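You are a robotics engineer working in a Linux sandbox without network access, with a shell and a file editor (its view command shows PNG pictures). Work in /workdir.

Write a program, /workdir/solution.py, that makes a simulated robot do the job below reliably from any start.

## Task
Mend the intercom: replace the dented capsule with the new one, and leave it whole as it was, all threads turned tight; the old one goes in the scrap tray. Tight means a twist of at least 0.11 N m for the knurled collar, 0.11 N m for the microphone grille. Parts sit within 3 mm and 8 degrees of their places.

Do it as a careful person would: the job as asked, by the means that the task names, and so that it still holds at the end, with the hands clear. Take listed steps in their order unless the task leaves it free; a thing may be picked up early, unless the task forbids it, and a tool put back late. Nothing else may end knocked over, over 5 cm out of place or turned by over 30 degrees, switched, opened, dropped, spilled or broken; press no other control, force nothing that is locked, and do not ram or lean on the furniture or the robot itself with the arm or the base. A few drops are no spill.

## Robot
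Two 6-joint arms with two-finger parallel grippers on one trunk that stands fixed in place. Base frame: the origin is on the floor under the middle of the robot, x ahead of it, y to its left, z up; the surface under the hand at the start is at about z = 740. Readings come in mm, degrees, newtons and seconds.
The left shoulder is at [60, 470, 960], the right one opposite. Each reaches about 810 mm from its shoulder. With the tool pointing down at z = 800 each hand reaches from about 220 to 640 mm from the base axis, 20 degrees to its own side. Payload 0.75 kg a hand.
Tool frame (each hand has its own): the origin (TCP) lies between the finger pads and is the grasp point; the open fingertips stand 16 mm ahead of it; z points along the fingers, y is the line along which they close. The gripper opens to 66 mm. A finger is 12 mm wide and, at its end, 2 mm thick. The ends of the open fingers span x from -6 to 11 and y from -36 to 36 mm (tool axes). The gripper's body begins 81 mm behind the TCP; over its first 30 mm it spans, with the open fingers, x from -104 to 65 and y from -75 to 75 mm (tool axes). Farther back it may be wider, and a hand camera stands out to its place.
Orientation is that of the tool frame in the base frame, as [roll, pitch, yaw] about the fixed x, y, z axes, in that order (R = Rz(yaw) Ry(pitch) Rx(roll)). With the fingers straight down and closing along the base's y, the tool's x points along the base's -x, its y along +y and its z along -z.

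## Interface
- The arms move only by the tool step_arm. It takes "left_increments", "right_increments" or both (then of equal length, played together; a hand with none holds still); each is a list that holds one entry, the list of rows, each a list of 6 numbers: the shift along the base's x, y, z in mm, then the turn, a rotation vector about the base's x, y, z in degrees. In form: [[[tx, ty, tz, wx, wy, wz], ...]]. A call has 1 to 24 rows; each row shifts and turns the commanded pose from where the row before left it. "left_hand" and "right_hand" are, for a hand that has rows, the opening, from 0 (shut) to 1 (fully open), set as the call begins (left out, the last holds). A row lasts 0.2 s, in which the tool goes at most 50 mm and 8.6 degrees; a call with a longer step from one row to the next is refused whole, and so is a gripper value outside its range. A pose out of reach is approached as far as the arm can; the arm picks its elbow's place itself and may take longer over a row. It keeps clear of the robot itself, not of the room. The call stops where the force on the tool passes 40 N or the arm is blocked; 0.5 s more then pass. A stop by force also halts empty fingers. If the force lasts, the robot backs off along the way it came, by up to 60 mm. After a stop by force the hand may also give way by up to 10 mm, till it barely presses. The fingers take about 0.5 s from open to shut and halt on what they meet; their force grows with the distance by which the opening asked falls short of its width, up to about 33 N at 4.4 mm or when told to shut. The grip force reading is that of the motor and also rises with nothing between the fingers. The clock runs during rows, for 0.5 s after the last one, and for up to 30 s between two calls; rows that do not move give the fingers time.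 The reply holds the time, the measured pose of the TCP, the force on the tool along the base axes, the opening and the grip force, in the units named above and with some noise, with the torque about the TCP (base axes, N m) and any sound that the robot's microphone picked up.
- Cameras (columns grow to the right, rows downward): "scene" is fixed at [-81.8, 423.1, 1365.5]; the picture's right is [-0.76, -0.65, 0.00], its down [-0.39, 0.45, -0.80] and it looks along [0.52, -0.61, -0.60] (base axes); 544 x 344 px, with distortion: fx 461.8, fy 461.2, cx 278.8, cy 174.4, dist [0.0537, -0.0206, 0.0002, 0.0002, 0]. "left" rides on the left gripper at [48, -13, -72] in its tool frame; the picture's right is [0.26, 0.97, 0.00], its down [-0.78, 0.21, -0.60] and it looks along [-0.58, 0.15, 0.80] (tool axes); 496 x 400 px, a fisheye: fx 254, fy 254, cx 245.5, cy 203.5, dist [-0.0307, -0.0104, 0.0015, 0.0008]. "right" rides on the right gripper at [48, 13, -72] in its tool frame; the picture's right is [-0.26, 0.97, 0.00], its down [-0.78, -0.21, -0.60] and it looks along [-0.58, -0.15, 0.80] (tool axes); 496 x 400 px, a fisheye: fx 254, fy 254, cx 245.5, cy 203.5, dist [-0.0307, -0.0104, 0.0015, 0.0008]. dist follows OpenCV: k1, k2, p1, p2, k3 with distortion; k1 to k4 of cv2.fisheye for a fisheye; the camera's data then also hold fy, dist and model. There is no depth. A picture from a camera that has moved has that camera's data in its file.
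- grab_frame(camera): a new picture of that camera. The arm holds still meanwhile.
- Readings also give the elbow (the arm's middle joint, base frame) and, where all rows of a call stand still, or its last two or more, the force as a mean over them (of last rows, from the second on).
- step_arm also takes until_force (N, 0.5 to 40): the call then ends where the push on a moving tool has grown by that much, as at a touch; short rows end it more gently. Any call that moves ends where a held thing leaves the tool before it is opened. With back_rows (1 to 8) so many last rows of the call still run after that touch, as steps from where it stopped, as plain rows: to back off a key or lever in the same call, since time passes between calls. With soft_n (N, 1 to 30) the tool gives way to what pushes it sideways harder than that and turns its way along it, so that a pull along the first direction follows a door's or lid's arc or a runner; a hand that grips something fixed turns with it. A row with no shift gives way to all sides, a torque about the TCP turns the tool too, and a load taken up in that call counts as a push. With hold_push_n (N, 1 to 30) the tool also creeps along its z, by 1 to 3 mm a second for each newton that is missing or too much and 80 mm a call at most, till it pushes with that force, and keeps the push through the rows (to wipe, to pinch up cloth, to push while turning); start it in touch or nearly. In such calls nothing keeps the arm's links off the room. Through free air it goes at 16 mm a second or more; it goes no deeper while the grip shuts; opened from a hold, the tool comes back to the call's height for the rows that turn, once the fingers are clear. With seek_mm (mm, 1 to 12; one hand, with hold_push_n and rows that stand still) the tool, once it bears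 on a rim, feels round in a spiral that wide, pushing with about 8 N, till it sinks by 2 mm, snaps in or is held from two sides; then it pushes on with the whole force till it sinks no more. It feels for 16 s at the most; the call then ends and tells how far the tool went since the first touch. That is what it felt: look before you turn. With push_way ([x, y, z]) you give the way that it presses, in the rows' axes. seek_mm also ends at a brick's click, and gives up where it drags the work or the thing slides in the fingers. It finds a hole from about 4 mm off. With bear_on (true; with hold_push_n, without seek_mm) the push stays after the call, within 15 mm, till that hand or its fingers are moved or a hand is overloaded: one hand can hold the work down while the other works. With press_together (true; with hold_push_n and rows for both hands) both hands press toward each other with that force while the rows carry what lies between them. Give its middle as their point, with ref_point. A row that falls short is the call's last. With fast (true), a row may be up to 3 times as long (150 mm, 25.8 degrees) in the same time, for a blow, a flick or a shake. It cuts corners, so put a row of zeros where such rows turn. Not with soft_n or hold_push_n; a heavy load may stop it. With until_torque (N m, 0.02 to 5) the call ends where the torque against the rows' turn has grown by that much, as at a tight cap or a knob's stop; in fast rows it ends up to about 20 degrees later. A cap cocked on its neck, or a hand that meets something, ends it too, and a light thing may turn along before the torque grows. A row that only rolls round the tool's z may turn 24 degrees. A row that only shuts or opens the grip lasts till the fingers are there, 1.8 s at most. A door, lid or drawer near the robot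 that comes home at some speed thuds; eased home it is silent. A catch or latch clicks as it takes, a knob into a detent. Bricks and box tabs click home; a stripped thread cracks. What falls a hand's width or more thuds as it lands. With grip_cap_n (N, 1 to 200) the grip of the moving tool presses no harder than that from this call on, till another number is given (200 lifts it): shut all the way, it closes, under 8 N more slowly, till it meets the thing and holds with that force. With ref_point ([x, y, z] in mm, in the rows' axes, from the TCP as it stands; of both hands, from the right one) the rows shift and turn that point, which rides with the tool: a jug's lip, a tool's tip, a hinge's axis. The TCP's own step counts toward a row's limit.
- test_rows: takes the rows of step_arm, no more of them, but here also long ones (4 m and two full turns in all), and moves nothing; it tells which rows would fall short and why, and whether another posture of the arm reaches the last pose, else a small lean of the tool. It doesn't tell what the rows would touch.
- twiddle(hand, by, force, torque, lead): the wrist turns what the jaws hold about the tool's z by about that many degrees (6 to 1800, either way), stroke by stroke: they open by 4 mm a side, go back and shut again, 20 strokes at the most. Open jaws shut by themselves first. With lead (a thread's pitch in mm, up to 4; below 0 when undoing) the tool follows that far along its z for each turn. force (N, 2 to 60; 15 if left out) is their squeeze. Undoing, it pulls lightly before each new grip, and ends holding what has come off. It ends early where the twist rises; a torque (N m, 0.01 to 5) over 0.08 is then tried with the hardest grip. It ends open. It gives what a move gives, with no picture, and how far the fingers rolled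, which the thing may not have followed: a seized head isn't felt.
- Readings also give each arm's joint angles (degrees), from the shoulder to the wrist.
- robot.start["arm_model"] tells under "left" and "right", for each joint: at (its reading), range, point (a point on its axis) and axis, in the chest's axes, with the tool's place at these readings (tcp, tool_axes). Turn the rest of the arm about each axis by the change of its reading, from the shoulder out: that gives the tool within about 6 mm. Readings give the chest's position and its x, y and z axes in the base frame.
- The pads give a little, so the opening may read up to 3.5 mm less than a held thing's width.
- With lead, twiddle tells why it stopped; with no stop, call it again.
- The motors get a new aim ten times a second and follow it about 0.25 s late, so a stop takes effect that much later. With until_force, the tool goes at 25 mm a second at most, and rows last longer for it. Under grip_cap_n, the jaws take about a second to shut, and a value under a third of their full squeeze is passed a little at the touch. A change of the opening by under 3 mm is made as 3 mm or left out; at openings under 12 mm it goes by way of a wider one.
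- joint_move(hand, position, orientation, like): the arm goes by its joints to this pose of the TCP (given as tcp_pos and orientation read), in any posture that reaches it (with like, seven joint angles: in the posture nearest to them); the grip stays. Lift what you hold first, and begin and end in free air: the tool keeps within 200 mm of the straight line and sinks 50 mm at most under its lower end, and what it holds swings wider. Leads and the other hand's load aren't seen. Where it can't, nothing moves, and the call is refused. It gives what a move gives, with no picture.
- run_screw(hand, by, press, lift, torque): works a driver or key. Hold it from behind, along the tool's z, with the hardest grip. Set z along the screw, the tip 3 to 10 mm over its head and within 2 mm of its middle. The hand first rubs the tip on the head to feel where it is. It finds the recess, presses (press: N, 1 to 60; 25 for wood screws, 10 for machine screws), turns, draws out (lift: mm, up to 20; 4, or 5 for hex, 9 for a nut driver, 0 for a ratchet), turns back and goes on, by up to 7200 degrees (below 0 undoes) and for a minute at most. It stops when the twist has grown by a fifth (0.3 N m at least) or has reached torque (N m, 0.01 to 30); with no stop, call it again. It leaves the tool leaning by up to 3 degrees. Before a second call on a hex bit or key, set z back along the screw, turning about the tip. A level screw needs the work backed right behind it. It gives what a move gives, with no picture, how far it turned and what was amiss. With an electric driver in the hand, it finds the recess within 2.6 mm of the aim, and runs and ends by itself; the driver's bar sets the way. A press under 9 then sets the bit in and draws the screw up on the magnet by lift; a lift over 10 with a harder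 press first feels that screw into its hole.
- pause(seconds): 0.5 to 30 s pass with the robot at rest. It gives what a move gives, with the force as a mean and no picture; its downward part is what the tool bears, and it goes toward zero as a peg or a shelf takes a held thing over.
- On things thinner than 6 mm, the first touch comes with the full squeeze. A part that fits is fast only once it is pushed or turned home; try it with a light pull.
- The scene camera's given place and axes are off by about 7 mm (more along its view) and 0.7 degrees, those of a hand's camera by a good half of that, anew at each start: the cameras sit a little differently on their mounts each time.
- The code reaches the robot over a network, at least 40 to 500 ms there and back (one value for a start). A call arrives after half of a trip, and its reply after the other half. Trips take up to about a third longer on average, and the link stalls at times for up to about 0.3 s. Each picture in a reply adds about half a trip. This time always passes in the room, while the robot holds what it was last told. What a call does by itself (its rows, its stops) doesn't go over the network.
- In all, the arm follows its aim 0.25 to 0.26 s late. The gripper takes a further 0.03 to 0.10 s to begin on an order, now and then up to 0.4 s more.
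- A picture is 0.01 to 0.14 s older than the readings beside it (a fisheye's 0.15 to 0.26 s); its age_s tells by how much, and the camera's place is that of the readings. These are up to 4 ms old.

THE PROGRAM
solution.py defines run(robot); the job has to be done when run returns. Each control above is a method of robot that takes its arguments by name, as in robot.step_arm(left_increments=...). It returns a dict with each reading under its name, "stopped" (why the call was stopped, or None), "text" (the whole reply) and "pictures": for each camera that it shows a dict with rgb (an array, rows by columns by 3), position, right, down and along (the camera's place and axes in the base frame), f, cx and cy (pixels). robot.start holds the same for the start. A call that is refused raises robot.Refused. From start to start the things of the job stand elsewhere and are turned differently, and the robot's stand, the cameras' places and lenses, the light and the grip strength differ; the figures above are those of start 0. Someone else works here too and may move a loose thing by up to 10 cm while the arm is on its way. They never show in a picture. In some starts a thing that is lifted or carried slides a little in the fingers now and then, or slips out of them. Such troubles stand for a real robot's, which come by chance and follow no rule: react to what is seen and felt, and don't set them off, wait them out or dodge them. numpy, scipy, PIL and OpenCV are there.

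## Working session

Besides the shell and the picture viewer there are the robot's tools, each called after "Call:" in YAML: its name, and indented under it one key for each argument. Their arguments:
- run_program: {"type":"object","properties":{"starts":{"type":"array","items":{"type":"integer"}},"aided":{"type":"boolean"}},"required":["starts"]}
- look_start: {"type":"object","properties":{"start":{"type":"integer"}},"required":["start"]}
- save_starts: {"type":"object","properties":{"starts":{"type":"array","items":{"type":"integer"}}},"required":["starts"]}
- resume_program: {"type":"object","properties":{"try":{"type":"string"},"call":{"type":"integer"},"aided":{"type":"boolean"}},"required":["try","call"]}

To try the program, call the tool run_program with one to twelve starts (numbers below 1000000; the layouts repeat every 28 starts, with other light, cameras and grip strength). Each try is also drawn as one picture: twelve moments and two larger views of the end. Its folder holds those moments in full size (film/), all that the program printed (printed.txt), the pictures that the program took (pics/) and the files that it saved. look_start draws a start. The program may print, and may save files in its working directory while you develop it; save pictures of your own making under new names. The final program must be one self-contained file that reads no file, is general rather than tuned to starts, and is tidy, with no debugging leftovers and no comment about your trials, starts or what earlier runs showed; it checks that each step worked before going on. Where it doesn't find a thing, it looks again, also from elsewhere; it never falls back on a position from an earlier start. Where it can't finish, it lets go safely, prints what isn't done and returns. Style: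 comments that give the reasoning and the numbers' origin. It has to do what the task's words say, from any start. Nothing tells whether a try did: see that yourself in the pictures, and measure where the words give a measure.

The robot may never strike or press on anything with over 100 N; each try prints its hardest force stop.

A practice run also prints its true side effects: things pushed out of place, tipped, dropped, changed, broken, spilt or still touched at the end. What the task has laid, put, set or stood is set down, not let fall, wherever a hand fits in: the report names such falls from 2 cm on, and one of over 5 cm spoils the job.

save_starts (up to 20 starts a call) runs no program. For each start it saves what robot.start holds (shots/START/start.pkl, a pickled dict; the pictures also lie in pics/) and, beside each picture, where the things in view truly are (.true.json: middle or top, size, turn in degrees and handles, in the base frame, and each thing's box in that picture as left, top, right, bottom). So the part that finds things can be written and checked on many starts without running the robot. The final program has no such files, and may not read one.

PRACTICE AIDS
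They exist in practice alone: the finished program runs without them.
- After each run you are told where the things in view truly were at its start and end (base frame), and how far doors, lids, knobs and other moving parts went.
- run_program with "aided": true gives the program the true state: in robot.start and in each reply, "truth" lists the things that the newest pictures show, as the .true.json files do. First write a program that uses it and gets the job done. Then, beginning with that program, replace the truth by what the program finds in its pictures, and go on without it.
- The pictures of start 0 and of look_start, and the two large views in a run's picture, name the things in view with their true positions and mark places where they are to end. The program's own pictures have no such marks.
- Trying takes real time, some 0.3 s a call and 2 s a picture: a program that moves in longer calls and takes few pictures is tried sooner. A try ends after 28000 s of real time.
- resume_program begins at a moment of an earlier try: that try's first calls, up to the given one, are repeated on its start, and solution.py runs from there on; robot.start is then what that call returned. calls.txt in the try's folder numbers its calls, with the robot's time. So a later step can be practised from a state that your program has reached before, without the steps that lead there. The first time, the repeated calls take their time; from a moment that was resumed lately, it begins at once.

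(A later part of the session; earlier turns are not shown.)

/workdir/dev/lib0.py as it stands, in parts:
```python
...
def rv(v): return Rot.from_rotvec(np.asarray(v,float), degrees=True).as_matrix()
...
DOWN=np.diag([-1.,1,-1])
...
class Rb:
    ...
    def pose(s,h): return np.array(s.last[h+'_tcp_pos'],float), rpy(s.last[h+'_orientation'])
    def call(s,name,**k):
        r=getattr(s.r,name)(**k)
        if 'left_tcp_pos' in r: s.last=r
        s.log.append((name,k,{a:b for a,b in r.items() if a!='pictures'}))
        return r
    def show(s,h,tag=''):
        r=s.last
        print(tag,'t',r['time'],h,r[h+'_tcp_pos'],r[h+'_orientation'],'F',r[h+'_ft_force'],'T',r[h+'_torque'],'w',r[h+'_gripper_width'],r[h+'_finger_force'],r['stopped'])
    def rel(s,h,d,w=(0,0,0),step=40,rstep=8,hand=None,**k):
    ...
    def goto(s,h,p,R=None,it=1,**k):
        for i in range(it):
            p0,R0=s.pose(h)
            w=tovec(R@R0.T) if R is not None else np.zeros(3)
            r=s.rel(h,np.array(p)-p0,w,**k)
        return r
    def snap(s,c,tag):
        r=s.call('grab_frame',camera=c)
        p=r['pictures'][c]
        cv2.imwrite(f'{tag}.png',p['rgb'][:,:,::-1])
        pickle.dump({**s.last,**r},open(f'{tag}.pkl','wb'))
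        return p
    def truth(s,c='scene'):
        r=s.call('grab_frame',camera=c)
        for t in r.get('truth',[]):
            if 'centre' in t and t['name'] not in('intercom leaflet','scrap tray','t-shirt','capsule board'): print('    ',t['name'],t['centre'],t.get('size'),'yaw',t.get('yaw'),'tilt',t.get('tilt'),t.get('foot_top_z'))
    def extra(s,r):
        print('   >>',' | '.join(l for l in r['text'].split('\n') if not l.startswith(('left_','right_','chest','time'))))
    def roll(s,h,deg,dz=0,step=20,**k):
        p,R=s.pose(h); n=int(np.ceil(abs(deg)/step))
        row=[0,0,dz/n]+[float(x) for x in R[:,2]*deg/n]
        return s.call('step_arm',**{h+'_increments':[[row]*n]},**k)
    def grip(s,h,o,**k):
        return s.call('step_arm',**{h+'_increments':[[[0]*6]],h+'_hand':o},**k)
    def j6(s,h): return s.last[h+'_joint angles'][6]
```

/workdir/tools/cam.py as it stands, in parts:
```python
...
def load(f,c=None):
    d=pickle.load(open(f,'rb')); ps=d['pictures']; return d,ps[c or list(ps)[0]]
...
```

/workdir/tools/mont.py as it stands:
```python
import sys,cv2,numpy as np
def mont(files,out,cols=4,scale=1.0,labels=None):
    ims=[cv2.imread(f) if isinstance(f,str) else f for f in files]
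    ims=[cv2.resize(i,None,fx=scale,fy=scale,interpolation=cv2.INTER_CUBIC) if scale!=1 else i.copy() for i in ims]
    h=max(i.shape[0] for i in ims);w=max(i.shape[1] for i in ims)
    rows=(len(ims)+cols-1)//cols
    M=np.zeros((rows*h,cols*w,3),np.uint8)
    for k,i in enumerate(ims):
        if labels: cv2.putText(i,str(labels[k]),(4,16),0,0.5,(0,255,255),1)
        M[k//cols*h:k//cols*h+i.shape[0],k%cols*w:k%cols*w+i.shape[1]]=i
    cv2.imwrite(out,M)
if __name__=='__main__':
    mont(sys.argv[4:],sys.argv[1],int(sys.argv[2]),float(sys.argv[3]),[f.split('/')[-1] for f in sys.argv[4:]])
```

Call:
resume_program:
  try: "runs/005_start0"
  call: 8
  aided: true

```text
start 0: the program ran to its end; ended at 61 s after 30 calls; force stops 0; side effects: wj grille is still touched; picture: runs/006_start0/film.png
truly, at the start (base frame, mm): intercom microphone middle [346.0, -49.0, 778.0], turned -62.0 degrees; new capsule middle [436.0, -285.0, 763.0], turned -135.0 degrees; microphone grille middle [346.0, -49.0, 831.0], turned -62.0 degrees; scrap tray top [438.0, 122.0, 744.0], turned -115.0 degrees; capsule board middle [421.0, -257.0, 748.0], turned -81.0 degrees; scrap tray middle [438.0, 122.0, 751.0], turned -115.0 degrees; intercom leaflet middle [638.0, -56.0, 873.0], turned -92.0 degrees
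truly, at the end (base frame, mm): intercom microphone middle [355.0, -62.0, 778.0], turned -11.0 degrees; new capsule middle [436.0, -285.0, 763.0], turned -135.0 degrees; microphone grille middle [349.0, -63.0, 840.0], turned 147.0 degrees; scrap tray top [438.0, 122.0, 744.0], turned -115.0 degrees; scrap tray middle [438.0, 122.0, 751.0], turned -115.0 degrees; capsule board middle [421.0, -257.0, 748.0], turned -81.0 degrees; intercom leaflet middle [638.0, -56.0, 873.0], turned -92.0 degrees
t [347.9, -57.5, 836.2] [175.7, 1.7, 17.3] F [3.9, 4.0, 0.8] T [-0.19, 0.08, 0.03] w 65.9 0.1 None
back t 34.2 right [343.4, -55.8, 832.5] [-179.0, 5.2, 77.8] F [6.0, 9.8, -2.2] T [-0.17, 0.15, 0.0] w 65.9 0.1 None
158.6
shut t 35.7 right [346.3, -58.4, 832.7] [-179.1, 5.1, 77.2] F [6.8, 6.8, 0.4] T [0.0, 0.31, -0.01] w 47.5 32.8 None
turn t 39.3 right [351.3, -60.2, 835.8] [173.7, 2.8, 16.3] F [7.1, 7.6, -1.9] T [-0.2, -0.01, 0.02] w 47.6 33.3 None
   >> right joints allow a turn about the tool's z of: [310.0, -30.0]
-139.6
     intercom microphone [349.0, -63.0, 778.0] [112.0, 112.0, 76.0] yaw -39.0 tilt 0 [740.0, 816.0]
     new capsule [436.0, -285.0, 763.0] [26.0, 26.0, 31.0] yaw -135.0 tilt 0 [748.0, 779.0]
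     microphone grille [347.0, -58.0, 835.0] [48.0, 48.0, 57.0] yaw 109.0 tilt 8 [803.0, 867.0]
open t 41.5 right [351.6, -60.1, 835.5] [173.9, 2.7, 16.4] F [2.4, 5.5, 0.7] T [-0.12, 0.06, 0.03] w 65.6 0.1 None
back t 45.2 right [342.8, -55.8, 834.9] [-178.3, 7.4, 78.1] F [4.2, 6.7, -1.7] T [-0.01, 0.0, -0.01] w 65.6 0.1 None
158.5
shut t 46.7 right [347.9, -59.2, 835.5] [-178.5, 7.3, 77.4] F [4.2, 4.2, -0.3] T [0.03, 0.15, 0.01] w 47.2 33.0 None
turn t 50.3 right [352.6, -61.0, 837.4] [172.1, 4.0, 16.1] F [6.7, 6.2, -2.7] T [-0.02, -0.12, -0.01] w 46.8 31.2 None
   >> right joints allow a turn about the tool's z of: [310.0, -30.0]
-139.6
     intercom microphone [347.0, -65.0, 778.0] [112.0, 112.0, 76.0] yaw -37.0 tilt 0 [740.0, 816.0]
     new capsule [436.0, -285.0, 763.0] [26.0, 26.0, 31.0] yaw -135.0 tilt 0 [748.0, 779.0]
     microphone grille [345.0, -61.0, 835.0] [48.0, 48.0, 57.0] yaw -34.0 tilt 9 [801.0, 868.0]
open t 52.1 right [352.4, -60.9, 837.4] [172.2, 4.1, 16.3] F [-1.5, -2.9, 0.4] T [0.06, -0.13, 0.02] w 65.8 0.1 None
back t 55.9 right [344.3, -57.0, 836.2] [-177.8, 9.6, 77.9] F [6.0, 8.9, -2.0] T [-0.11, 0.09, 0.02] w 65.8 0.1 None
158.7
shut t 57.4 right [349.2, -58.8, 836.6] [-178.3, 9.3, 77.4] F [3.4, 2.2, -2.7] T [0.35, -0.11, 0.02] w 46.6 33.2 None
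turn t 61.0 right [361.0, -62.3, 845.6] [171.2, 4.2, 15.1] F [10.5, 9.2, 0.8] T [-0.05, 0.02, -0.11] w 44.8 26.7 None
   >> right joints allow a turn about the tool's z of: [310.0, -30.0]
-139.4
     intercom microphone [355.0, -62.0, 778.0] [112.0, 112.0, 76.0] yaw -11.0 tilt 0 [740.0, 816.0]
     new capsule [436.0, -285.0, 763.0] [26.0, 26.0, 31.0] yaw -135.0 tilt 0 [748.0, 779.0]
     microphone grille [349.0, -63.0, 840.0] [48.0, 48.0, 57.0] yaw 147.0 tilt 10 [807.0, 872.0]
```

```bash
cd /workdir; grep -E "turn t|grille|intercom|>>" runs/006_start0/printed.txt | cut -c1-170 | head -12; python3 tools/mont.py pics/m1.png 3 1 runs/006_start0/g[0-4].png runs/006_start0/film/11*
```

```text
turn t 16.6 right [344.8, -55.4, 845.1] [177.0, 0.4, 14.5] F [0.2, 1.4, 9.1] T [0.09, 0.05, -0.09] w 49.0 33.1 None
   >> right joints allow a turn about the tool's z of: [310.0, -30.0]
     intercom microphone [346.0, -54.0, 781.0] [112.0, 112.0, 76.0] yaw -54.0 tilt 5 [739.0, 824.0]
     microphone grille [350.0, -51.0, 834.0] [48.0, 48.0, 57.0] yaw -124.0 tilt 5 [803.0, 865.0]
turn t 28.1 right [347.6, -57.6, 836.7] [175.4, 1.7, 17.1] F [5.0, 6.6, -0.2] T [0.37, 0.07, 0.01] w 47.9 32.0 None
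   >> right joints allow a turn about the tool's z of: [310.0, -30.0]
     intercom microphone [345.0, -58.0, 780.0] [112.0, 112.0, 76.0] yaw -48.0 tilt 2 [739.0, 821.0]
     microphone grille [344.0, -56.0, 834.0] [48.0, 48.0, 57.0] yaw 171.0 tilt 2 [804.0, 864.0]
turn t 39.3 right [351.3, -60.2, 835.8] [173.7, 2.8, 16.3] F [7.1, 7.6, -1.9] T [-0.2, -0.01, 0.02] w 47.6 33.3 None
   >> right joints allow a turn about the tool's z of: [310.0, -30.0]
     intercom microphone [349.0, -63.0, 778.0] [112.0, 112.0, 76.0] yaw -39.0 tilt 0 [740.0, 816.0]
     microphone grille [347.0, -58.0, 835.0] [48.0, 48.0, 57.0] yaw 109.0 tilt 8 [803.0, 867.0]
```

View /workdir/pics/m1.png

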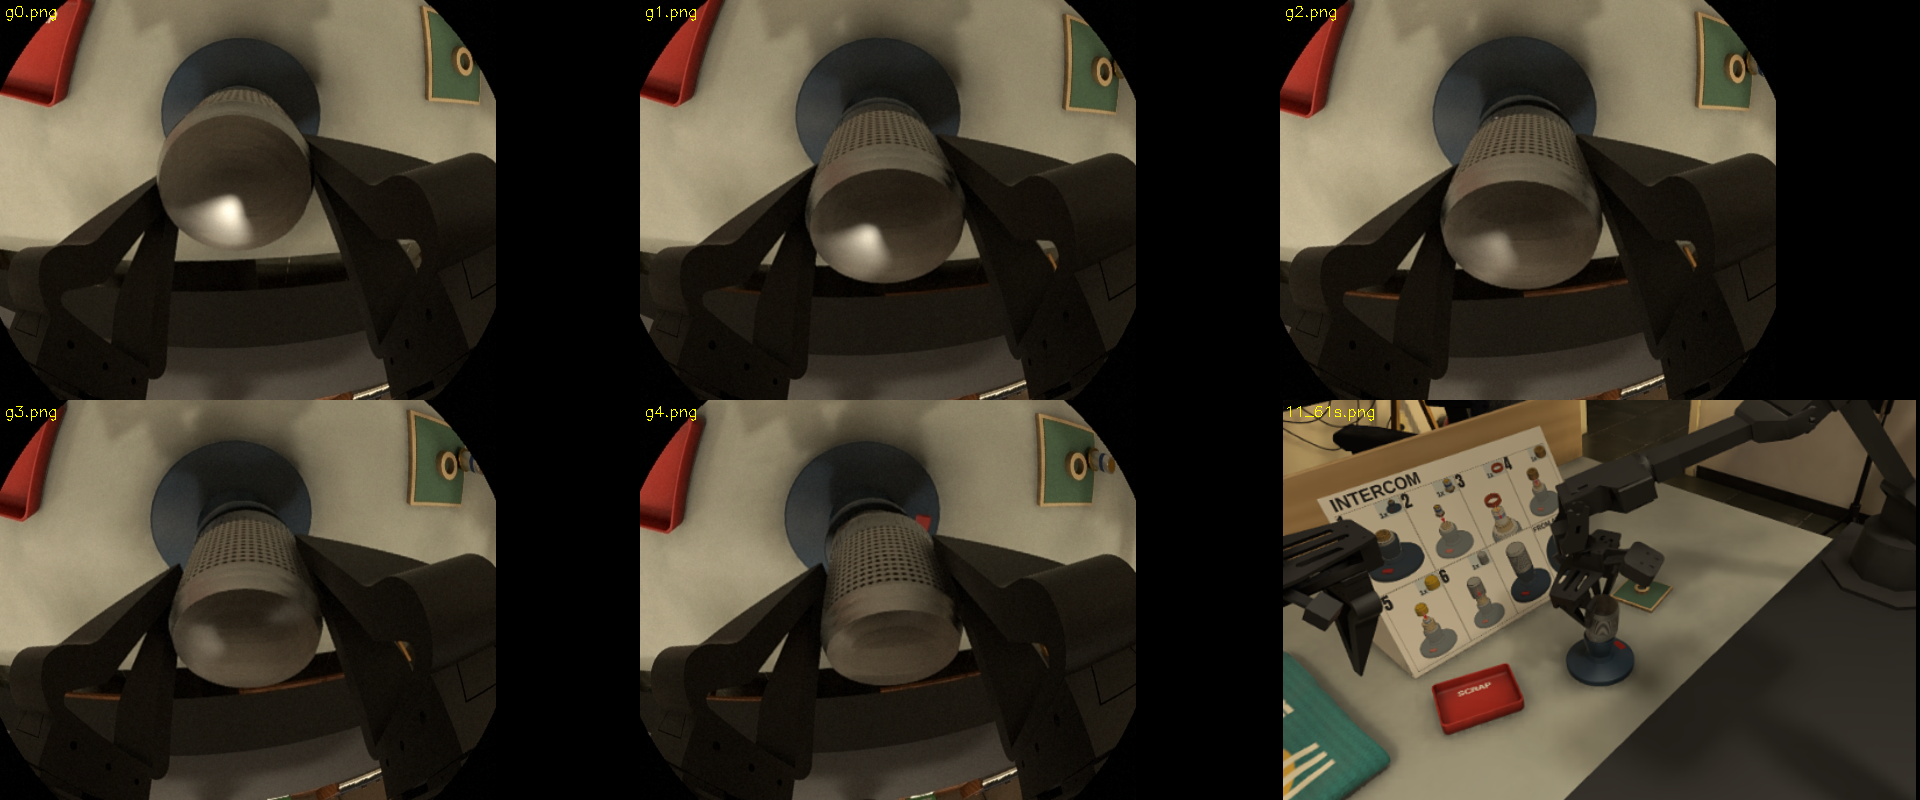

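```bash
cd /workdir; cat > dev/e4.py <<'E'
def run(robot):
    b=Rb(robot)
    h='right'
    b.rel(h,[0,0,70],step=5); b.show(h,'lift'); b.truth()
    b.snap(h,'a0')
    p,R=b.pose(h)
    b.roll(h,150)
    b.goto(h,[300,-200,900],DOWN,it=2)
    b.goto(h,[300,-200,785],DOWN,it=2); b.truth(); b.show(h)
    b.rel(h,[0,0,-20],step=2,until_force=4); b.show(h,'down'); b.truth()
    b.grip(h,1); b.rel(h,[0,0,130])
    b.goto(h,[349,-66,890],DOWN,it=2); b.snap(h,'a1'); b.truth(h)
    b.goto(h,[349,-66,865],DOWN,it=2); b.snap(h,'a2'); 
    b.goto(h,[330,-66,860],rv([0,-35,0])@DOWN,it=2); b.snap(h,'a3'); 
    b.goto(h,[349,-66,875],DOWN,it=2)
    b.goto(h,[349,-66,848],DOWN,it=2); b.snap(h,'a4')
    b.grip(h,0,grip_cap_n=5); b.show(h,'shut'); b.snap(h,'a5');b.truth(h)
    b.rel(h,[0,0,40],step=5); b.show(h,'lift'); b.snap(h,'a6'); b.truth(h)
    b.goto(h,[240,-120,890],DOWN,it=1)
    b.goto(h,[240,-120,770],DOWN,it=2); b.truth(h)
    b.rel(h,[0,0,-12],step=2,until_force=4); b.show(h,'down'); b.truth(h)
    b.grip(h,1,grip_cap_n=200); b.rel(h,[0,0,130])
    b.goto(h,[349,-66,865],DOWN,it=2); b.snap(h,'a7'); b.truth(h)
    b.goto(h,[330,-66,845],rv([0,-35,0])@DOWN,it=2); b.snap(h,'a8'); 
    b.goto(h,[349,-66,865],DOWN,it=2)
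E
cat dev/lib0.py dev/e4.py > solution.py
```

```text
(no output)
```

Call:
resume_program:
  try: "runs/006_start0"
  call: 26
  aided: true

```text
start 0: the program ran to its end; ended at 89 s after 51 calls; force stops 0; side effects: none; picture: runs/007_start0/film.png
truly, at the start (base frame, mm): intercom microphone middle [346.0, -49.0, 778.0], turned -62.0 degrees; new capsule middle [436.0, -285.0, 763.0], turned -135.0 degrees; microphone grille middle [346.0, -49.0, 831.0], turned -62.0 degrees; scrap tray top [438.0, 122.0, 744.0], turned -115.0 degrees; capsule board middle [421.0, -257.0, 748.0], turned -81.0 degrees; scrap tray middle [438.0, 122.0, 751.0], turned -115.0 degrees; intercom leaflet middle [638.0, -56.0, 873.0], turned -92.0 degrees
truly, at the end (base frame, mm): intercom microphone middle [349.0, -63.0, 778.0], turned -39.0 degrees; pop filter middle [244.0, -119.0, 751.0], turned 68.0 degrees; new capsule middle [436.0, -285.0, 763.0], turned -135.0 degrees; knurled collar middle [349.0, -63.0, 818.0], turned -38.0 degrees; microphone grille middle [300.0, -199.0, 768.0], turned -87.0 degrees; dented capsule middle [349.0, -63.0, 825.0], turned -39.0 degrees; scrap tray top [438.0, 122.0, 744.0], turned -115.0 degrees; scrap tray middle [438.0, 122.0, 751.0], turned -115.0 degrees; capsule board middle [421.0, -257.0, 748.0], turned -81.0 degrees; intercom leaflet middle [638.0, -56.0, 873.0], turned -92.0 degrees
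w -87.0 tilt 0 [740.0, 797.0]
lift t 73.3 right [345.0, -69.2, 868.3] [-178.0, -1.1, -179.3] F [0.0, 1.2, -3.4] T [0.17, -0.06, -0.05] w 29.4 2.7 None
     intercom microphone [349.0, -63.0, 778.0] [112.0, 112.0, 76.0] yaw -39.0 tilt 0 [740.0, 816.0]
     pop filter [352.0, -68.0, 855.0] [34.0, 34.0, 22.0] yaw 65.0 tilt 11 [839.0, 870.0]
     new capsule [436.0, -285.0, 763.0] [26.0, 26.0, 31.0] yaw -135.0 tilt 0 [748.0, 779.0]
     knurled collar [349.0, -63.0, 818.0] [35.0, 35.0, 19.0] yaw -38.0 tilt 0 [808.0, 828.0]
     microphone grille [300.0, -199.0, 768.0] [48.0, 48.0, 57.0] yaw -87.0 tilt 0 [740.0, 797.0]
     dented capsule [349.0, -63.0, 825.0] [26.0, 26.0, 31.0] yaw -39.0 tilt 0 [809.0, 840.0]
     intercom microphone [349.0, -63.0, 778.0] [112.0, 112.0, 76.0] yaw -39.0 tilt 0 [740.0, 816.0]
     pop filter [244.0, -119.0, 754.0] [34.0, 34.0, 22.0] yaw 65.0 tilt 11 [738.0, 769.0]
     new capsule [436.0, -285.0, 763.0] [26.0, 26.0, 31.0] yaw -135.0 tilt 0 [748.0, 779.0]
     knurled collar [349.0, -63.0, 818.0] [35.0, 35.0, 19.0] yaw -38.0 tilt 0 [808.0, 828.0]
     microphone grille [300.0, -199.0, 768.0] [48.0, 48.0, 57.0] yaw -87.0 tilt 0 [740.0, 797.0]
down t 79.0 right [238.2, -122.5, 760.9] [-179.6, -0.4, -179.7] F [-0.2, -0.4, 0.4] T [0.1, -0.12, 0.03] w 27.1 3.3 stopped in row 5 (right hand): the force on the tool changed by as much as was asked; the commanded pose now lies on the row's line, as far along as the tool got
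     intercom microphone [349.0, -63.0, 778.0] [112.0, 112.0, 76.0] yaw -39.0 tilt 0 [740.0, 816.0]
     pop filter [244.0, -119.0, 751.0] [34.0, 34.0, 22.0] yaw 68.0 tilt 0 [740.0, 762.0]
     new capsule [436.0, -285.0, 763.0] [26.0, 26.0, 31.0] yaw -135.0 tilt 0 [748.0, 779.0]
     knurled collar [349.0, -63.0, 818.0] [35.0, 35.0, 19.0] yaw -38.0 tilt 0 [808.0, 828.0]
     microphone grille [300.0, -199.0, 768.0] [48.0, 48.0, 57.0] yaw -87.0 tilt 0 [740.0, 797.0]
     intercom microphone [349.0, -63.0, 778.0] [112.0, 112.0, 76.0] yaw -39.0 tilt 0 [740.0, 816.0]
     pop filter [244.0, -119.0, 751.0] [34.0, 34.0, 22.0] yaw 68.0 tilt 0 [740.0, 762.0]
     new capsule [436.0, -285.0, 763.0] [26.0, 26.0, 31.0] yaw -135.0 tilt 0 [748.0, 779.0]
     knurled collar [349.0, -63.0, 818.0] [35.0, 35.0, 19.0] yaw -38.0 tilt 0 [808.0, 828.0]
     microphone grille [300.0, -199.0, 768.0] [48.0, 48.0, 57.0] yaw -87.0 tilt 0 [740.0, 797.0]
     dented capsule [349.0, -63.0, 825.0] [26.0, 26.0, 31.0] yaw -39.0 tilt 0 [809.0, 840.0]
```

```bash
cd /workdir; rm pics/m1.png; grep -E " t |pop" runs/007_start0/printed.txt | cut -c1-170 | head -12; python3 -c "
import sys,cv2; sys.path.insert(0,'tools')
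from mont import mont
d='runs/007_start0/'
mont([cv2.imread(d+f'a{i}.png')[10:290,110:390] for i in (1,2,3,4,5,6,7,8)],'pics/m1.png',4,1.7)
"
```

```text
lift t 43.1 right [345.1, -57.3, 897.9] [173.6, 3.5, 17.1] F [0.8, 0.5, -5.3] T [0.1, -0.15, 0.01] w 47.6 33.0 None
     pop filter [350.0, -63.0, 838.0] [34.0, 34.0, 22.0] yaw 44.0 tilt 0 [827.0, 850.0]
     pop filter [350.0, -63.0, 838.0] [34.0, 34.0, 22.0] yaw 44.0 tilt 0 [827.0, 850.0]
 t 50.6 right [297.3, -203.1, 781.5] [-179.7, -0.4, -179.8] F [-3.4, -3.5, 1.8] T [0.1, -0.13, 0.03] w 47.6 33.0 None
down t 53.0 right [297.2, -203.3, 770.7] [-179.5, -0.6, -179.7] F [-0.6, 0.4, 1.7] T [-0.08, -0.11, 0.02] w 47.5 33.1 stopped in row 8 (right hand): the force on the tool
     pop filter [350.0, -63.0, 838.0] [34.0, 34.0, 22.0] yaw 44.0 tilt 0 [827.0, 850.0]
     pop filter [350.0, -63.0, 838.0] [34.0, 34.0, 22.0] yaw 44.0 tilt 0 [827.0, 850.0]
shut t 70.2 right [348.6, -66.9, 844.6] [-179.5, 0.0, -179.5] F [1.4, 1.0, 2.9] T [-0.04, 0.18, -0.01] w 33.7 4.1 None
     pop filter [350.0, -64.0, 838.0] [34.0, 34.0, 22.0] yaw 44.0 tilt 0 [827.0, 849.0]
lift t 73.3 right [345.0, -69.2, 868.3] [-178.0, -1.1, -179.3] F [0.0, 1.2, -3.4] T [0.17, -0.06, -0.05] w 29.4 2.7 None
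     pop filter [352.0, -68.0, 855.0] [34.0, 34.0, 22.0] yaw 65.0 tilt 11 [839.0, 870.0]
     pop filter [244.0, -119.0, 754.0] [34.0, 34.0, 22.0] yaw 65.0 tilt 11 [738.0, 769.0]
```

View /workdir/pics/m1.png

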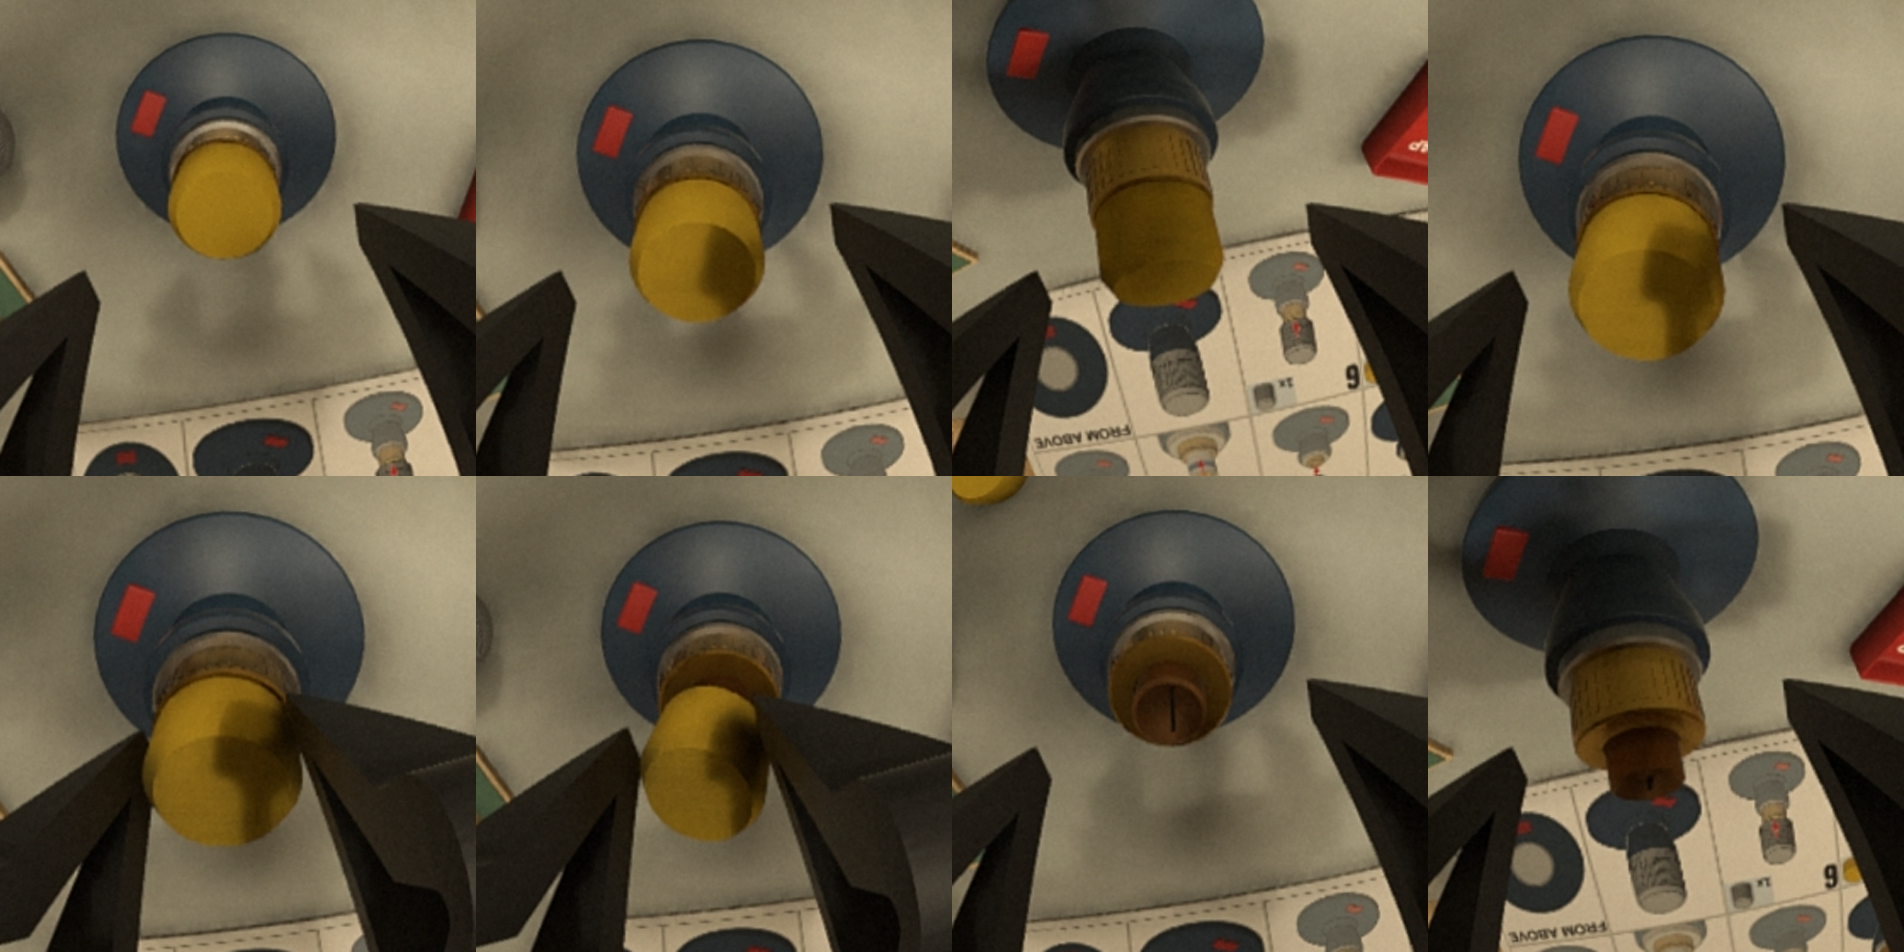

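```bash
cd /workdir
cat > dev/e5.py <<'E'
def run(robot):
    b=Rb(robot)
    h='right'
    b.goto(h,[345.5,-66.5,830],DOWN,it=3); b.show(h); b.snap(h,'a0')
    b.grip(h,0); b.show(h,'shut'); b.snap(h,'a1'); b.truth(h)
    for i in range(4):
        r=b.call('twiddle',hand=h,by=-360,force=30,lead=-1); b.show(h,'tw'); b.extra(r)
        b.truth(h)
        if b.last[h+'_gripper_width']<40: break
    b.grip(h,0)
    b.rel(h,[0,0,45],step=5); b.show(h,'lift'); b.truth(h); b.snap(h,'a2')
    b.roll(h,40-b.j6(h))
    b.goto(h,[250,-260,890],DOWN,it=2)
    b.goto(h,[250,-260,775],DOWN,it=2); b.truth(); b.show(h)
    b.rel(h,[0,0,-20],step=2,until_force=4); b.show(h,'down'); 
    b.grip(h,1); b.rel(h,[0,0,40]); b.snap(h,'a3');  b.rel(h,[0,0,90])
    b.goto(h,[349,-66,860],DOWN,it=2); b.snap(h,'a4'); b.truth(h)
    b.goto(h,[330,-66,845],rv([0,-35,0])@DOWN,it=2); b.snap(h,'a5'); 
    b.goto(h,[349,-66,865],DOWN,it=2)
E
sed -i "s/not in('intercom leaflet',/not in getattr(s,'hide',()) and t['name'] not in('intercom leaflet',/; s/print('    ',t\['name'\],t\['centre'\],t.get('size'),'yaw',t.get('yaw'),'tilt',t.get('tilt'),t.get('foot_top_z'))/print('    ',t['name'],t['centre'],t.get('size'),'yaw',t.get('yaw'),'tilt',t.get('tilt'))/" dev/lib0.py
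sed -i "s/    h='right'/    h='right'; b.hide=('pop filter','new capsule','microphone grille')/" dev/e5.py
cat dev/lib0.py dev/e5.py > solution.py; tail -1 runs/007_start0/calls.txt
```

```text
77 89.3 s step_arm
```

Call:
resume_program:
  try: "runs/007_start0"
  call: 77
  aided: true

```text
start 0: the program ran to its end; ended at 173 s after 33 calls; force stops 0; side effects: none; picture: runs/008_start0/film.png
truly, at the start (base frame, mm): intercom microphone middle [346.0, -49.0, 778.0], turned -62.0 degrees; new capsule middle [436.0, -285.0, 763.0], turned -135.0 degrees; microphone grille middle [346.0, -49.0, 831.0], turned -62.0 degrees; scrap tray top [438.0, 122.0, 744.0], turned -115.0 degrees; capsule board middle [421.0, -257.0, 748.0], turned -81.0 degrees; scrap tray middle [438.0, 122.0, 751.0], turned -115.0 degrees; intercom leaflet middle [638.0, -56.0, 873.0], turned -92.0 degrees
truly, at the end (base frame, mm): intercom microphone middle [340.0, -79.0, 778.0], turned -43.0 degrees; pop filter middle [244.0, -119.0, 751.0], turned 68.0 degrees; new capsule middle [436.0, -285.0, 763.0], turned -135.0 degrees; knurled collar middle [340.0, -79.0, 818.0], turned 138.0 degrees; microphone grille middle [300.0, -199.0, 768.0], turned -87.0 degrees; dented capsule middle [340.0, -79.0, 825.0], turned -43.0 degrees; scrap tray top [438.0, 122.0, 744.0], turned -115.0 degrees; scrap tray middle [438.0, 122.0, 751.0], turned -115.0 degrees; capsule board middle [421.0, -257.0, 748.0], turned -81.0 degrees; intercom leaflet middle [638.0, -56.0, 873.0], turned -92.0 degrees
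 t 91.8 right [344.7, -67.5, 826.5] [-179.8, 0.1, -180.0] F [-2.9, -2.8, 1.5] T [0.15, -0.05, -0.05] w 66.0 0.1 None
shut t 93.5 right [343.4, -67.1, 826.5] [-179.6, 0.1, -179.8] F [2.0, 3.2, 3.8] T [-0.1, 0.18, 0.0] w 33.7 32.5 None
     intercom microphone [349.0, -63.0, 778.0] [112.0, 112.0, 76.0] yaw -39.0 tilt 0
     knurled collar [349.0, -63.0, 818.0] [35.0, 35.0, 19.0] yaw -39.0 tilt 0
     dented capsule [349.0, -63.0, 825.0] [26.0, 26.0, 31.0] yaw -39.0 tilt 0
tw t 147.1 right [360.5, -65.1, 821.7] [178.5, 0.1, 42.7] F [-0.5, -1.4, 1.1] T [0.05, 0.03, -0.01] w 0.0 25.6 the grip shut on nothing
   >> fingers rolled: -225.0 | strokes: 5 | stopped: the grip shut on nothing
     intercom microphone [340.0, -79.0, 778.0] [112.0, 112.0, 76.0] yaw -43.0 tilt 0
lift t 150.5 right [357.9, -67.6, 851.5] [178.2, 1.6, 42.4] F [-0.3, -0.3, -3.8] T [0.14, -0.18, 0.02] w 0.0 26.1 None
     intercom microphone [340.0, -79.0, 778.0] [112.0, 112.0, 76.0] yaw -43.0 tilt 0
     knurled collar [340.0, -79.0, 818.0] [35.0, 35.0, 19.0] yaw 149.0 tilt 0
     intercom microphone [340.0, -79.0, 778.0] [112.0, 112.0, 76.0] yaw -43.0 tilt 0
     knurled collar [340.0, -79.0, 818.0] [35.0, 35.0, 19.0] yaw 149.0 tilt 0
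     dented capsule [340.0, -79.0, 825.0] [26.0, 26.0, 31.0] yaw -43.0 tilt 0
 t 158.4 right [249.3, -261.8, 773.6] [179.9, 0.2, -179.7] F [-0.3, 0.0, 2.5] T [-0.12, 0.08, -0.02] w 0.0 25.4 None
down t 161.6 right [247.7, -260.7, 755.9] [179.9, 0.2, -179.5] F [-0.6, -1.0, 0.5] T [0.14, -0.17, 0.04] w 0.0 25.4 stopped in row 10 (right hand): the force on the tool changed by as much as was asked; the commanded pose now lies on the row's line, as far along as the tool got
     intercom microphone [340.0, -79.0, 778.0] [112.0, 112.0, 76.0] yaw -43.0 tilt 0
     knurled collar [340.0, -79.0, 818.0] [35.0, 35.0, 19.0] yaw 149.0 tilt 0
     dented capsule [340.0, -79.0, 825.0] [26.0, 26.0, 31.0] yaw -43.0 tilt 0
```

```bash
cd /workdir; cat > dev/lib1.py <<'E'
import numpy as np, cv2, pickle, time
from scipy.spatial.transform import Rotation as Rot
def rpy(o): return Rot.from_euler('xyz', o, degrees=True).as_matrix()
def rv(v): return Rot.from_rotvec(np.asarray(v,float), degrees=True).as_matrix()
def tovec(R): return Rot.from_matrix(R).as_rotvec(degrees=True)
DOWN=np.diag([-1.,1,-1])
class A:
    def __init__(s,robot,h):
        s.r=robot; s.h=h; s.last=robot.start; s.cp,s.cR=s.pose(); s.log=[]
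    def pose(s): return np.array(s.last[s.h+'_tcp_pos'],float), rpy(s.last[s.h+'_orientation'])
    def rows(s,rows,hand=None,**k):
        for i in range(0,len(rows),24):
            part=[[float(x) for x in r] for r in rows[i:i+24]]
            a={s.h+'_increments':[part]}
            if hand is not None: a[s.h+'_hand']=hand
            r=s.r.step_arm(**a,**k); s.last=r
            for w in part: s.cp=s.cp+w[:3]; s.cR=rv(w[3:])@s.cR
            s.log.append(dict(cp=s.cp.copy(),cR=s.cR.copy(),**{k:v for k,v in r.items() if k!='pictures'}))
            if r['stopped']: print('STOP',r['stopped']); break
        return r
    def to(s,p,R=None,step=40,rstep=8,**k):
        d=np.array(p)-s.cp; w=tovec(R@s.cR.T) if R is not None else np.zeros(3)
        n=int(max(1,np.ceil(np.linalg.norm(d)/step),np.ceil(np.linalg.norm(w)/rstep)))
        return s.rows([np.r_[d,w]/n]*n,**k)
    def roll(s,deg,**k):
        n=int(np.ceil(abs(deg)/20)); return s.rows([np.r_[0,0,0,s.cR[:,2]*deg/n]]*n,**k)
    def grip(s,o,**k): return s.rows([np.zeros(6)],hand=o,**k)
    def j6(s): return s.last[s.h+'_joint angles'][6]
    def snap(s,tag,c=None):
        r=s.r.grab_frame(camera=c or s.h)
        pickle.dump({**s.last,**r,'cp':s.cp,'cR':s.cR},open(f'{tag}.pkl','wb')); return r
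E
cat > dev/e6.py <<'E'
def run(robot):
    L=A(robot,'left'); a=A(robot,'right')
    m=[t for t in robot.start['truth'] if t['name']=='intercom microphone'][0]['centre']
    for b,y in((L,250),(a,-420)):
        b.to([250,y,1000],DOWN)
        b.to([250,y,860],rv([0,25,0])@DOWN)
        for o in (1,.75,.5,.25,0): b.grip(o); b.snap(f'f_{b.h}_{int(o*100)}')
        b.grip(1); b.to([250,y,1000],DOWN)
    a.to([m[0],m[1],1000]); a.snap('h1000')
    a.to([m[0],m[1],940]); a.snap('h940')
    a.to([m[0],m[1],890]); a.snap('h890')
    a.roll(160-a.j6())
    for i in range(8):
        a.snap(f'r{i}'); a.roll(-40)
    for i in range(8,12):
        a.snap(f'r{i}'); a.roll(80)
    a.roll(40-a.j6())
    a.to([m[0],m[1],890],DOWN)
    rng=np.random.default_rng(0)
    for i in range(60):
        sc=(8 if i<30 else 2.5)
        a.to(np.array([m[0],m[1],900])+rng.uniform(-sc,sc,3),rv(rng.uniform(-sc/4,sc/4,3))@DOWN)
        if i%5==0: a.snap(f'j{i//5}')
    for i,ang in enumerate((25,45)):
        a.to([m[0]-45,m[1],885-i*15],rv([0,-ang,0])@DOWN); a.snap(f's{i}')
    pickle.dump((a.log,robot.start['arm_model']),open('log.pkl','wb'))
E
cat dev/lib1.py dev/e6.py > solution.py
```

```text
(no output)
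```

Call:
run_program:
  starts: [0,3,4]
  aided: true

```text
start 0: the program ran to its end; ended at 105 s after 137 calls; force stops 0; side effects: none; picture: runs/009_start0/film.png
truly, at the start (base frame, mm): intercom microphone middle [346.0, -49.0, 778.0], turned -62.0 degrees; new capsule middle [436.0, -285.0, 763.0], turned -135.0 degrees; microphone grille middle [346.0, -49.0, 831.0], turned -62.0 degrees; scrap tray top [438.0, 122.0, 744.0], turned -115.0 degrees; capsule board middle [421.0, -257.0, 748.0], turned -81.0 degrees; scrap tray middle [438.0, 122.0, 751.0], turned -115.0 degrees; intercom leaflet middle [638.0, -56.0, 873.0], turned -92.0 degrees
truly, at the end (base frame, mm): intercom microphone middle [346.0, -49.0, 778.0], turned -62.0 degrees; new capsule middle [436.0, -285.0, 763.0], turned -135.0 degrees; microphone grille middle [346.0, -49.0, 831.0], turned -62.0 degrees; scrap tray top [438.0, 122.0, 744.0], turned -115.0 degrees; scrap tray middle [438.0, 122.0, 751.0], turned -115.0 degrees; capsule board middle [421.0, -257.0, 748.0], turned -81.0 degrees; intercom leaflet middle [638.0, -56.0, 873.0], turned -92.0 degrees

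start 3: the program ran to its end; ended at 112 s after 137 calls; force stops 0; side effects: none; picture: runs/009_start3/film.png
truly, at the start (base frame, mm): intercom microphone middle [353.0, -125.0, 778.0], turned -112.0 degrees; new capsule middle [449.0, -303.0, 763.0], turned 119.0 degrees; microphone grille middle [353.0, -125.0, 831.0], turned -112.0 degrees; scrap tray top [433.0, 108.0, 744.0], turned -87.0 degrees; scrap tray middle [433.0, 108.0, 751.0], turned -87.0 degrees; capsule board middle [406.0, -295.0, 748.0], turned -64.0 degrees; intercom leaflet middle [621.0, -153.0, 873.0], turned -86.0 degrees
truly, at the end (base frame, mm): intercom microphone middle [353.0, -125.0, 778.0], turned -112.0 degrees; new capsule middle [449.0, -303.0, 763.0], turned 119.0 degrees; microphone grille middle [353.0, -125.0, 831.0], turned -112.0 degrees; scrap tray top [433.0, 108.0, 744.0], turned -87.0 degrees; capsule board middle [406.0, -295.0, 748.0], turned -64.0 degrees; scrap tray middle [433.0, 108.0, 751.0], turned -87.0 degrees; intercom leaflet middle [621.0, -153.0, 873.0], turned -86.0 degrees; t-shirt middle [548.0, 355.0, 751.0], its own corners (two of the hem, then the upper outer ends) [[705.0, 400.0, 749.0], [705.0, 308.0, 750.0], [603.0, 255.0, 750.0], [603.0, 456.0, 750.0]], the middle of its top edge [731.0, 355.0, 742.0], 29% lying open

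start 4: the program ran to its end; ended at 141 s after 137 calls; force stops 0; side effects: none; picture: runs/009_start4/film.png
truly, at the start (base frame, mm): intercom microphone middle [388.0, -207.0, 778.0], turned -109.0 degrees; new capsule middle [372.0, -431.0, 752.0], turned 176.0 degrees; microphone grille middle [388.0, -207.0, 831.0], turned -109.0 degrees; scrap tray top [414.0, 4.0, 744.0], turned -117.0 degrees; scrap tray middle [414.0, 4.0, 751.0], turned -117.0 degrees; capsule board middle [402.0, -359.0, 748.0], turned -99.0 degrees; intercom leaflet middle [621.0, -125.0, 873.0], turned -85.0 degrees
truly, at the end (base frame, mm): intercom microphone middle [388.0, -207.0, 778.0], turned -109.0 degrees; new capsule middle [372.0, -431.0, 752.0], turned 176.0 degrees; microphone grille middle [388.0, -207.0, 831.0], turned -109.0 degrees; scrap tray top [414.0, 4.0, 744.0], turned -117.0 degrees; capsule board middle [402.0, -359.0, 748.0], turned -99.0 degrees; scrap tray middle [414.0, 4.0, 751.0], turned -117.0 degrees; intercom leaflet middle [621.0, -125.0, 873.0], turned -85.0 degrees; t-shirt middle [548.0, 305.0, 751.0], its own corners (two of the hem, then the upper outer ends) [[705.0, 351.0, 749.0], [705.0, 259.0, 750.0], [603.0, 205.0, 750.0], [603.0, 406.0, 750.0]], the middle of its top edge [731.0, 305.0, 742.0], 29% lying open
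```

```bash
cd /workdir; cat > tools/kin.py <<'E'
import numpy as np
from scipy.spatial.transform import Rotation as Rot
J=[0,1,3,4,5,6]
def fk(m,q):
    R=np.eye(3);t=np.array([0.1,0.1,960.]);ax=[];pt=[]
    for k,j in enumerate(J):
        a=np.array(m['axis'][j]);a=a/np.linalg.norm(a);p=np.array(m['point'][j])
        ax.append(R@a);pt.append(R@p+t)
        Q=Rot.from_rotvec(a*(q[k]-m['at'][j]),degrees=True).as_matrix()
        t=t+R@(p-Q@p);R=R@Q
    P=R@np.array(m['tcp'])+t;T=np.array(m['tool_axes']).T;u,_,v=np.linalg.svd(T)
    Jm=np.array([np.r_[np.cross(a,P-p)*np.pi/180,a] for a,p in zip(ax,pt)]).T
    return P,R@u@v,Jm
def ik(m,P,R,q):
    q=np.array(q,float)
    for i in range(20):
        p,r,Jm=fk(m,q); e=np.r_[P-p,Rot.from_matrix(R@r.T).as_rotvec(degrees=True)]
        q+=np.linalg.solve(Jm,e)
        if abs(e).max()<1e-4:break
    return q
E
python3 -c "
import sys,pickle; sys.path.insert(0,'tools')
from kin import *
import matplotlib; matplotlib.use('Agg'); import matplotlib.pyplot as plt
np.set_printoptions(precision=2,suppress=True,linewidth=150)
fig,ax=plt.subplots(3,6,figsize=(18,8))
for k,s in enumerate((0,3,4)):
    log,am=pickle.load(open(f'runs/009_start{s}/log.pkl','rb')); m=am['right']
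    Q=[];C=[];E=[]
    for l in log:
        q=np.array(l['right_joint angles'])[J]; p,R,_=fk(m,q); Rm=Rot.from_euler('xyz',l['right_orientation'],degrees=True).as_matrix()
        E.append(np.r_[p-l['right_tcp_pos'],Rot.from_matrix(R@Rm.T).as_rotvec(degrees=True)])
        Q.append(q);C.append(ik(m,l['cp'],l['cR'],q))
    Q=np.array(Q);C=np.array(C);E=np.array(E)
    print('fk err',E.mean(0),E.std(0))
    for j in range(6):
        ax[k,j].plot(np.clip(np.diff(Q[:,j]),-2,2)[-62:-2],(C-Q)[1:,j][-62:-2],'.'); ax[k,j].plot(np.clip(np.diff(Q[:,j]),-2,2)[:-62],(C-Q)[1:,j][:-62],'r.');ax[k,j].grid()
    if k==0:
      for l in log[13:28]: print(l['right_tcp_pos'],l['right_orientation'],l['right_joint angles'])
plt.tight_layout();plt.savefig('pics/m1.png',dpi=80)
"
```

```text
Traceback (most recent call last):
  File "<string>", line 4, in <module>
    import matplotlib; matplotlib.use('Agg'); import matplotlib.pyplot as plt
    ^^^^^^^^^^^^^^^^^
ModuleNotFoundError: No module named 'matplotlib'
```

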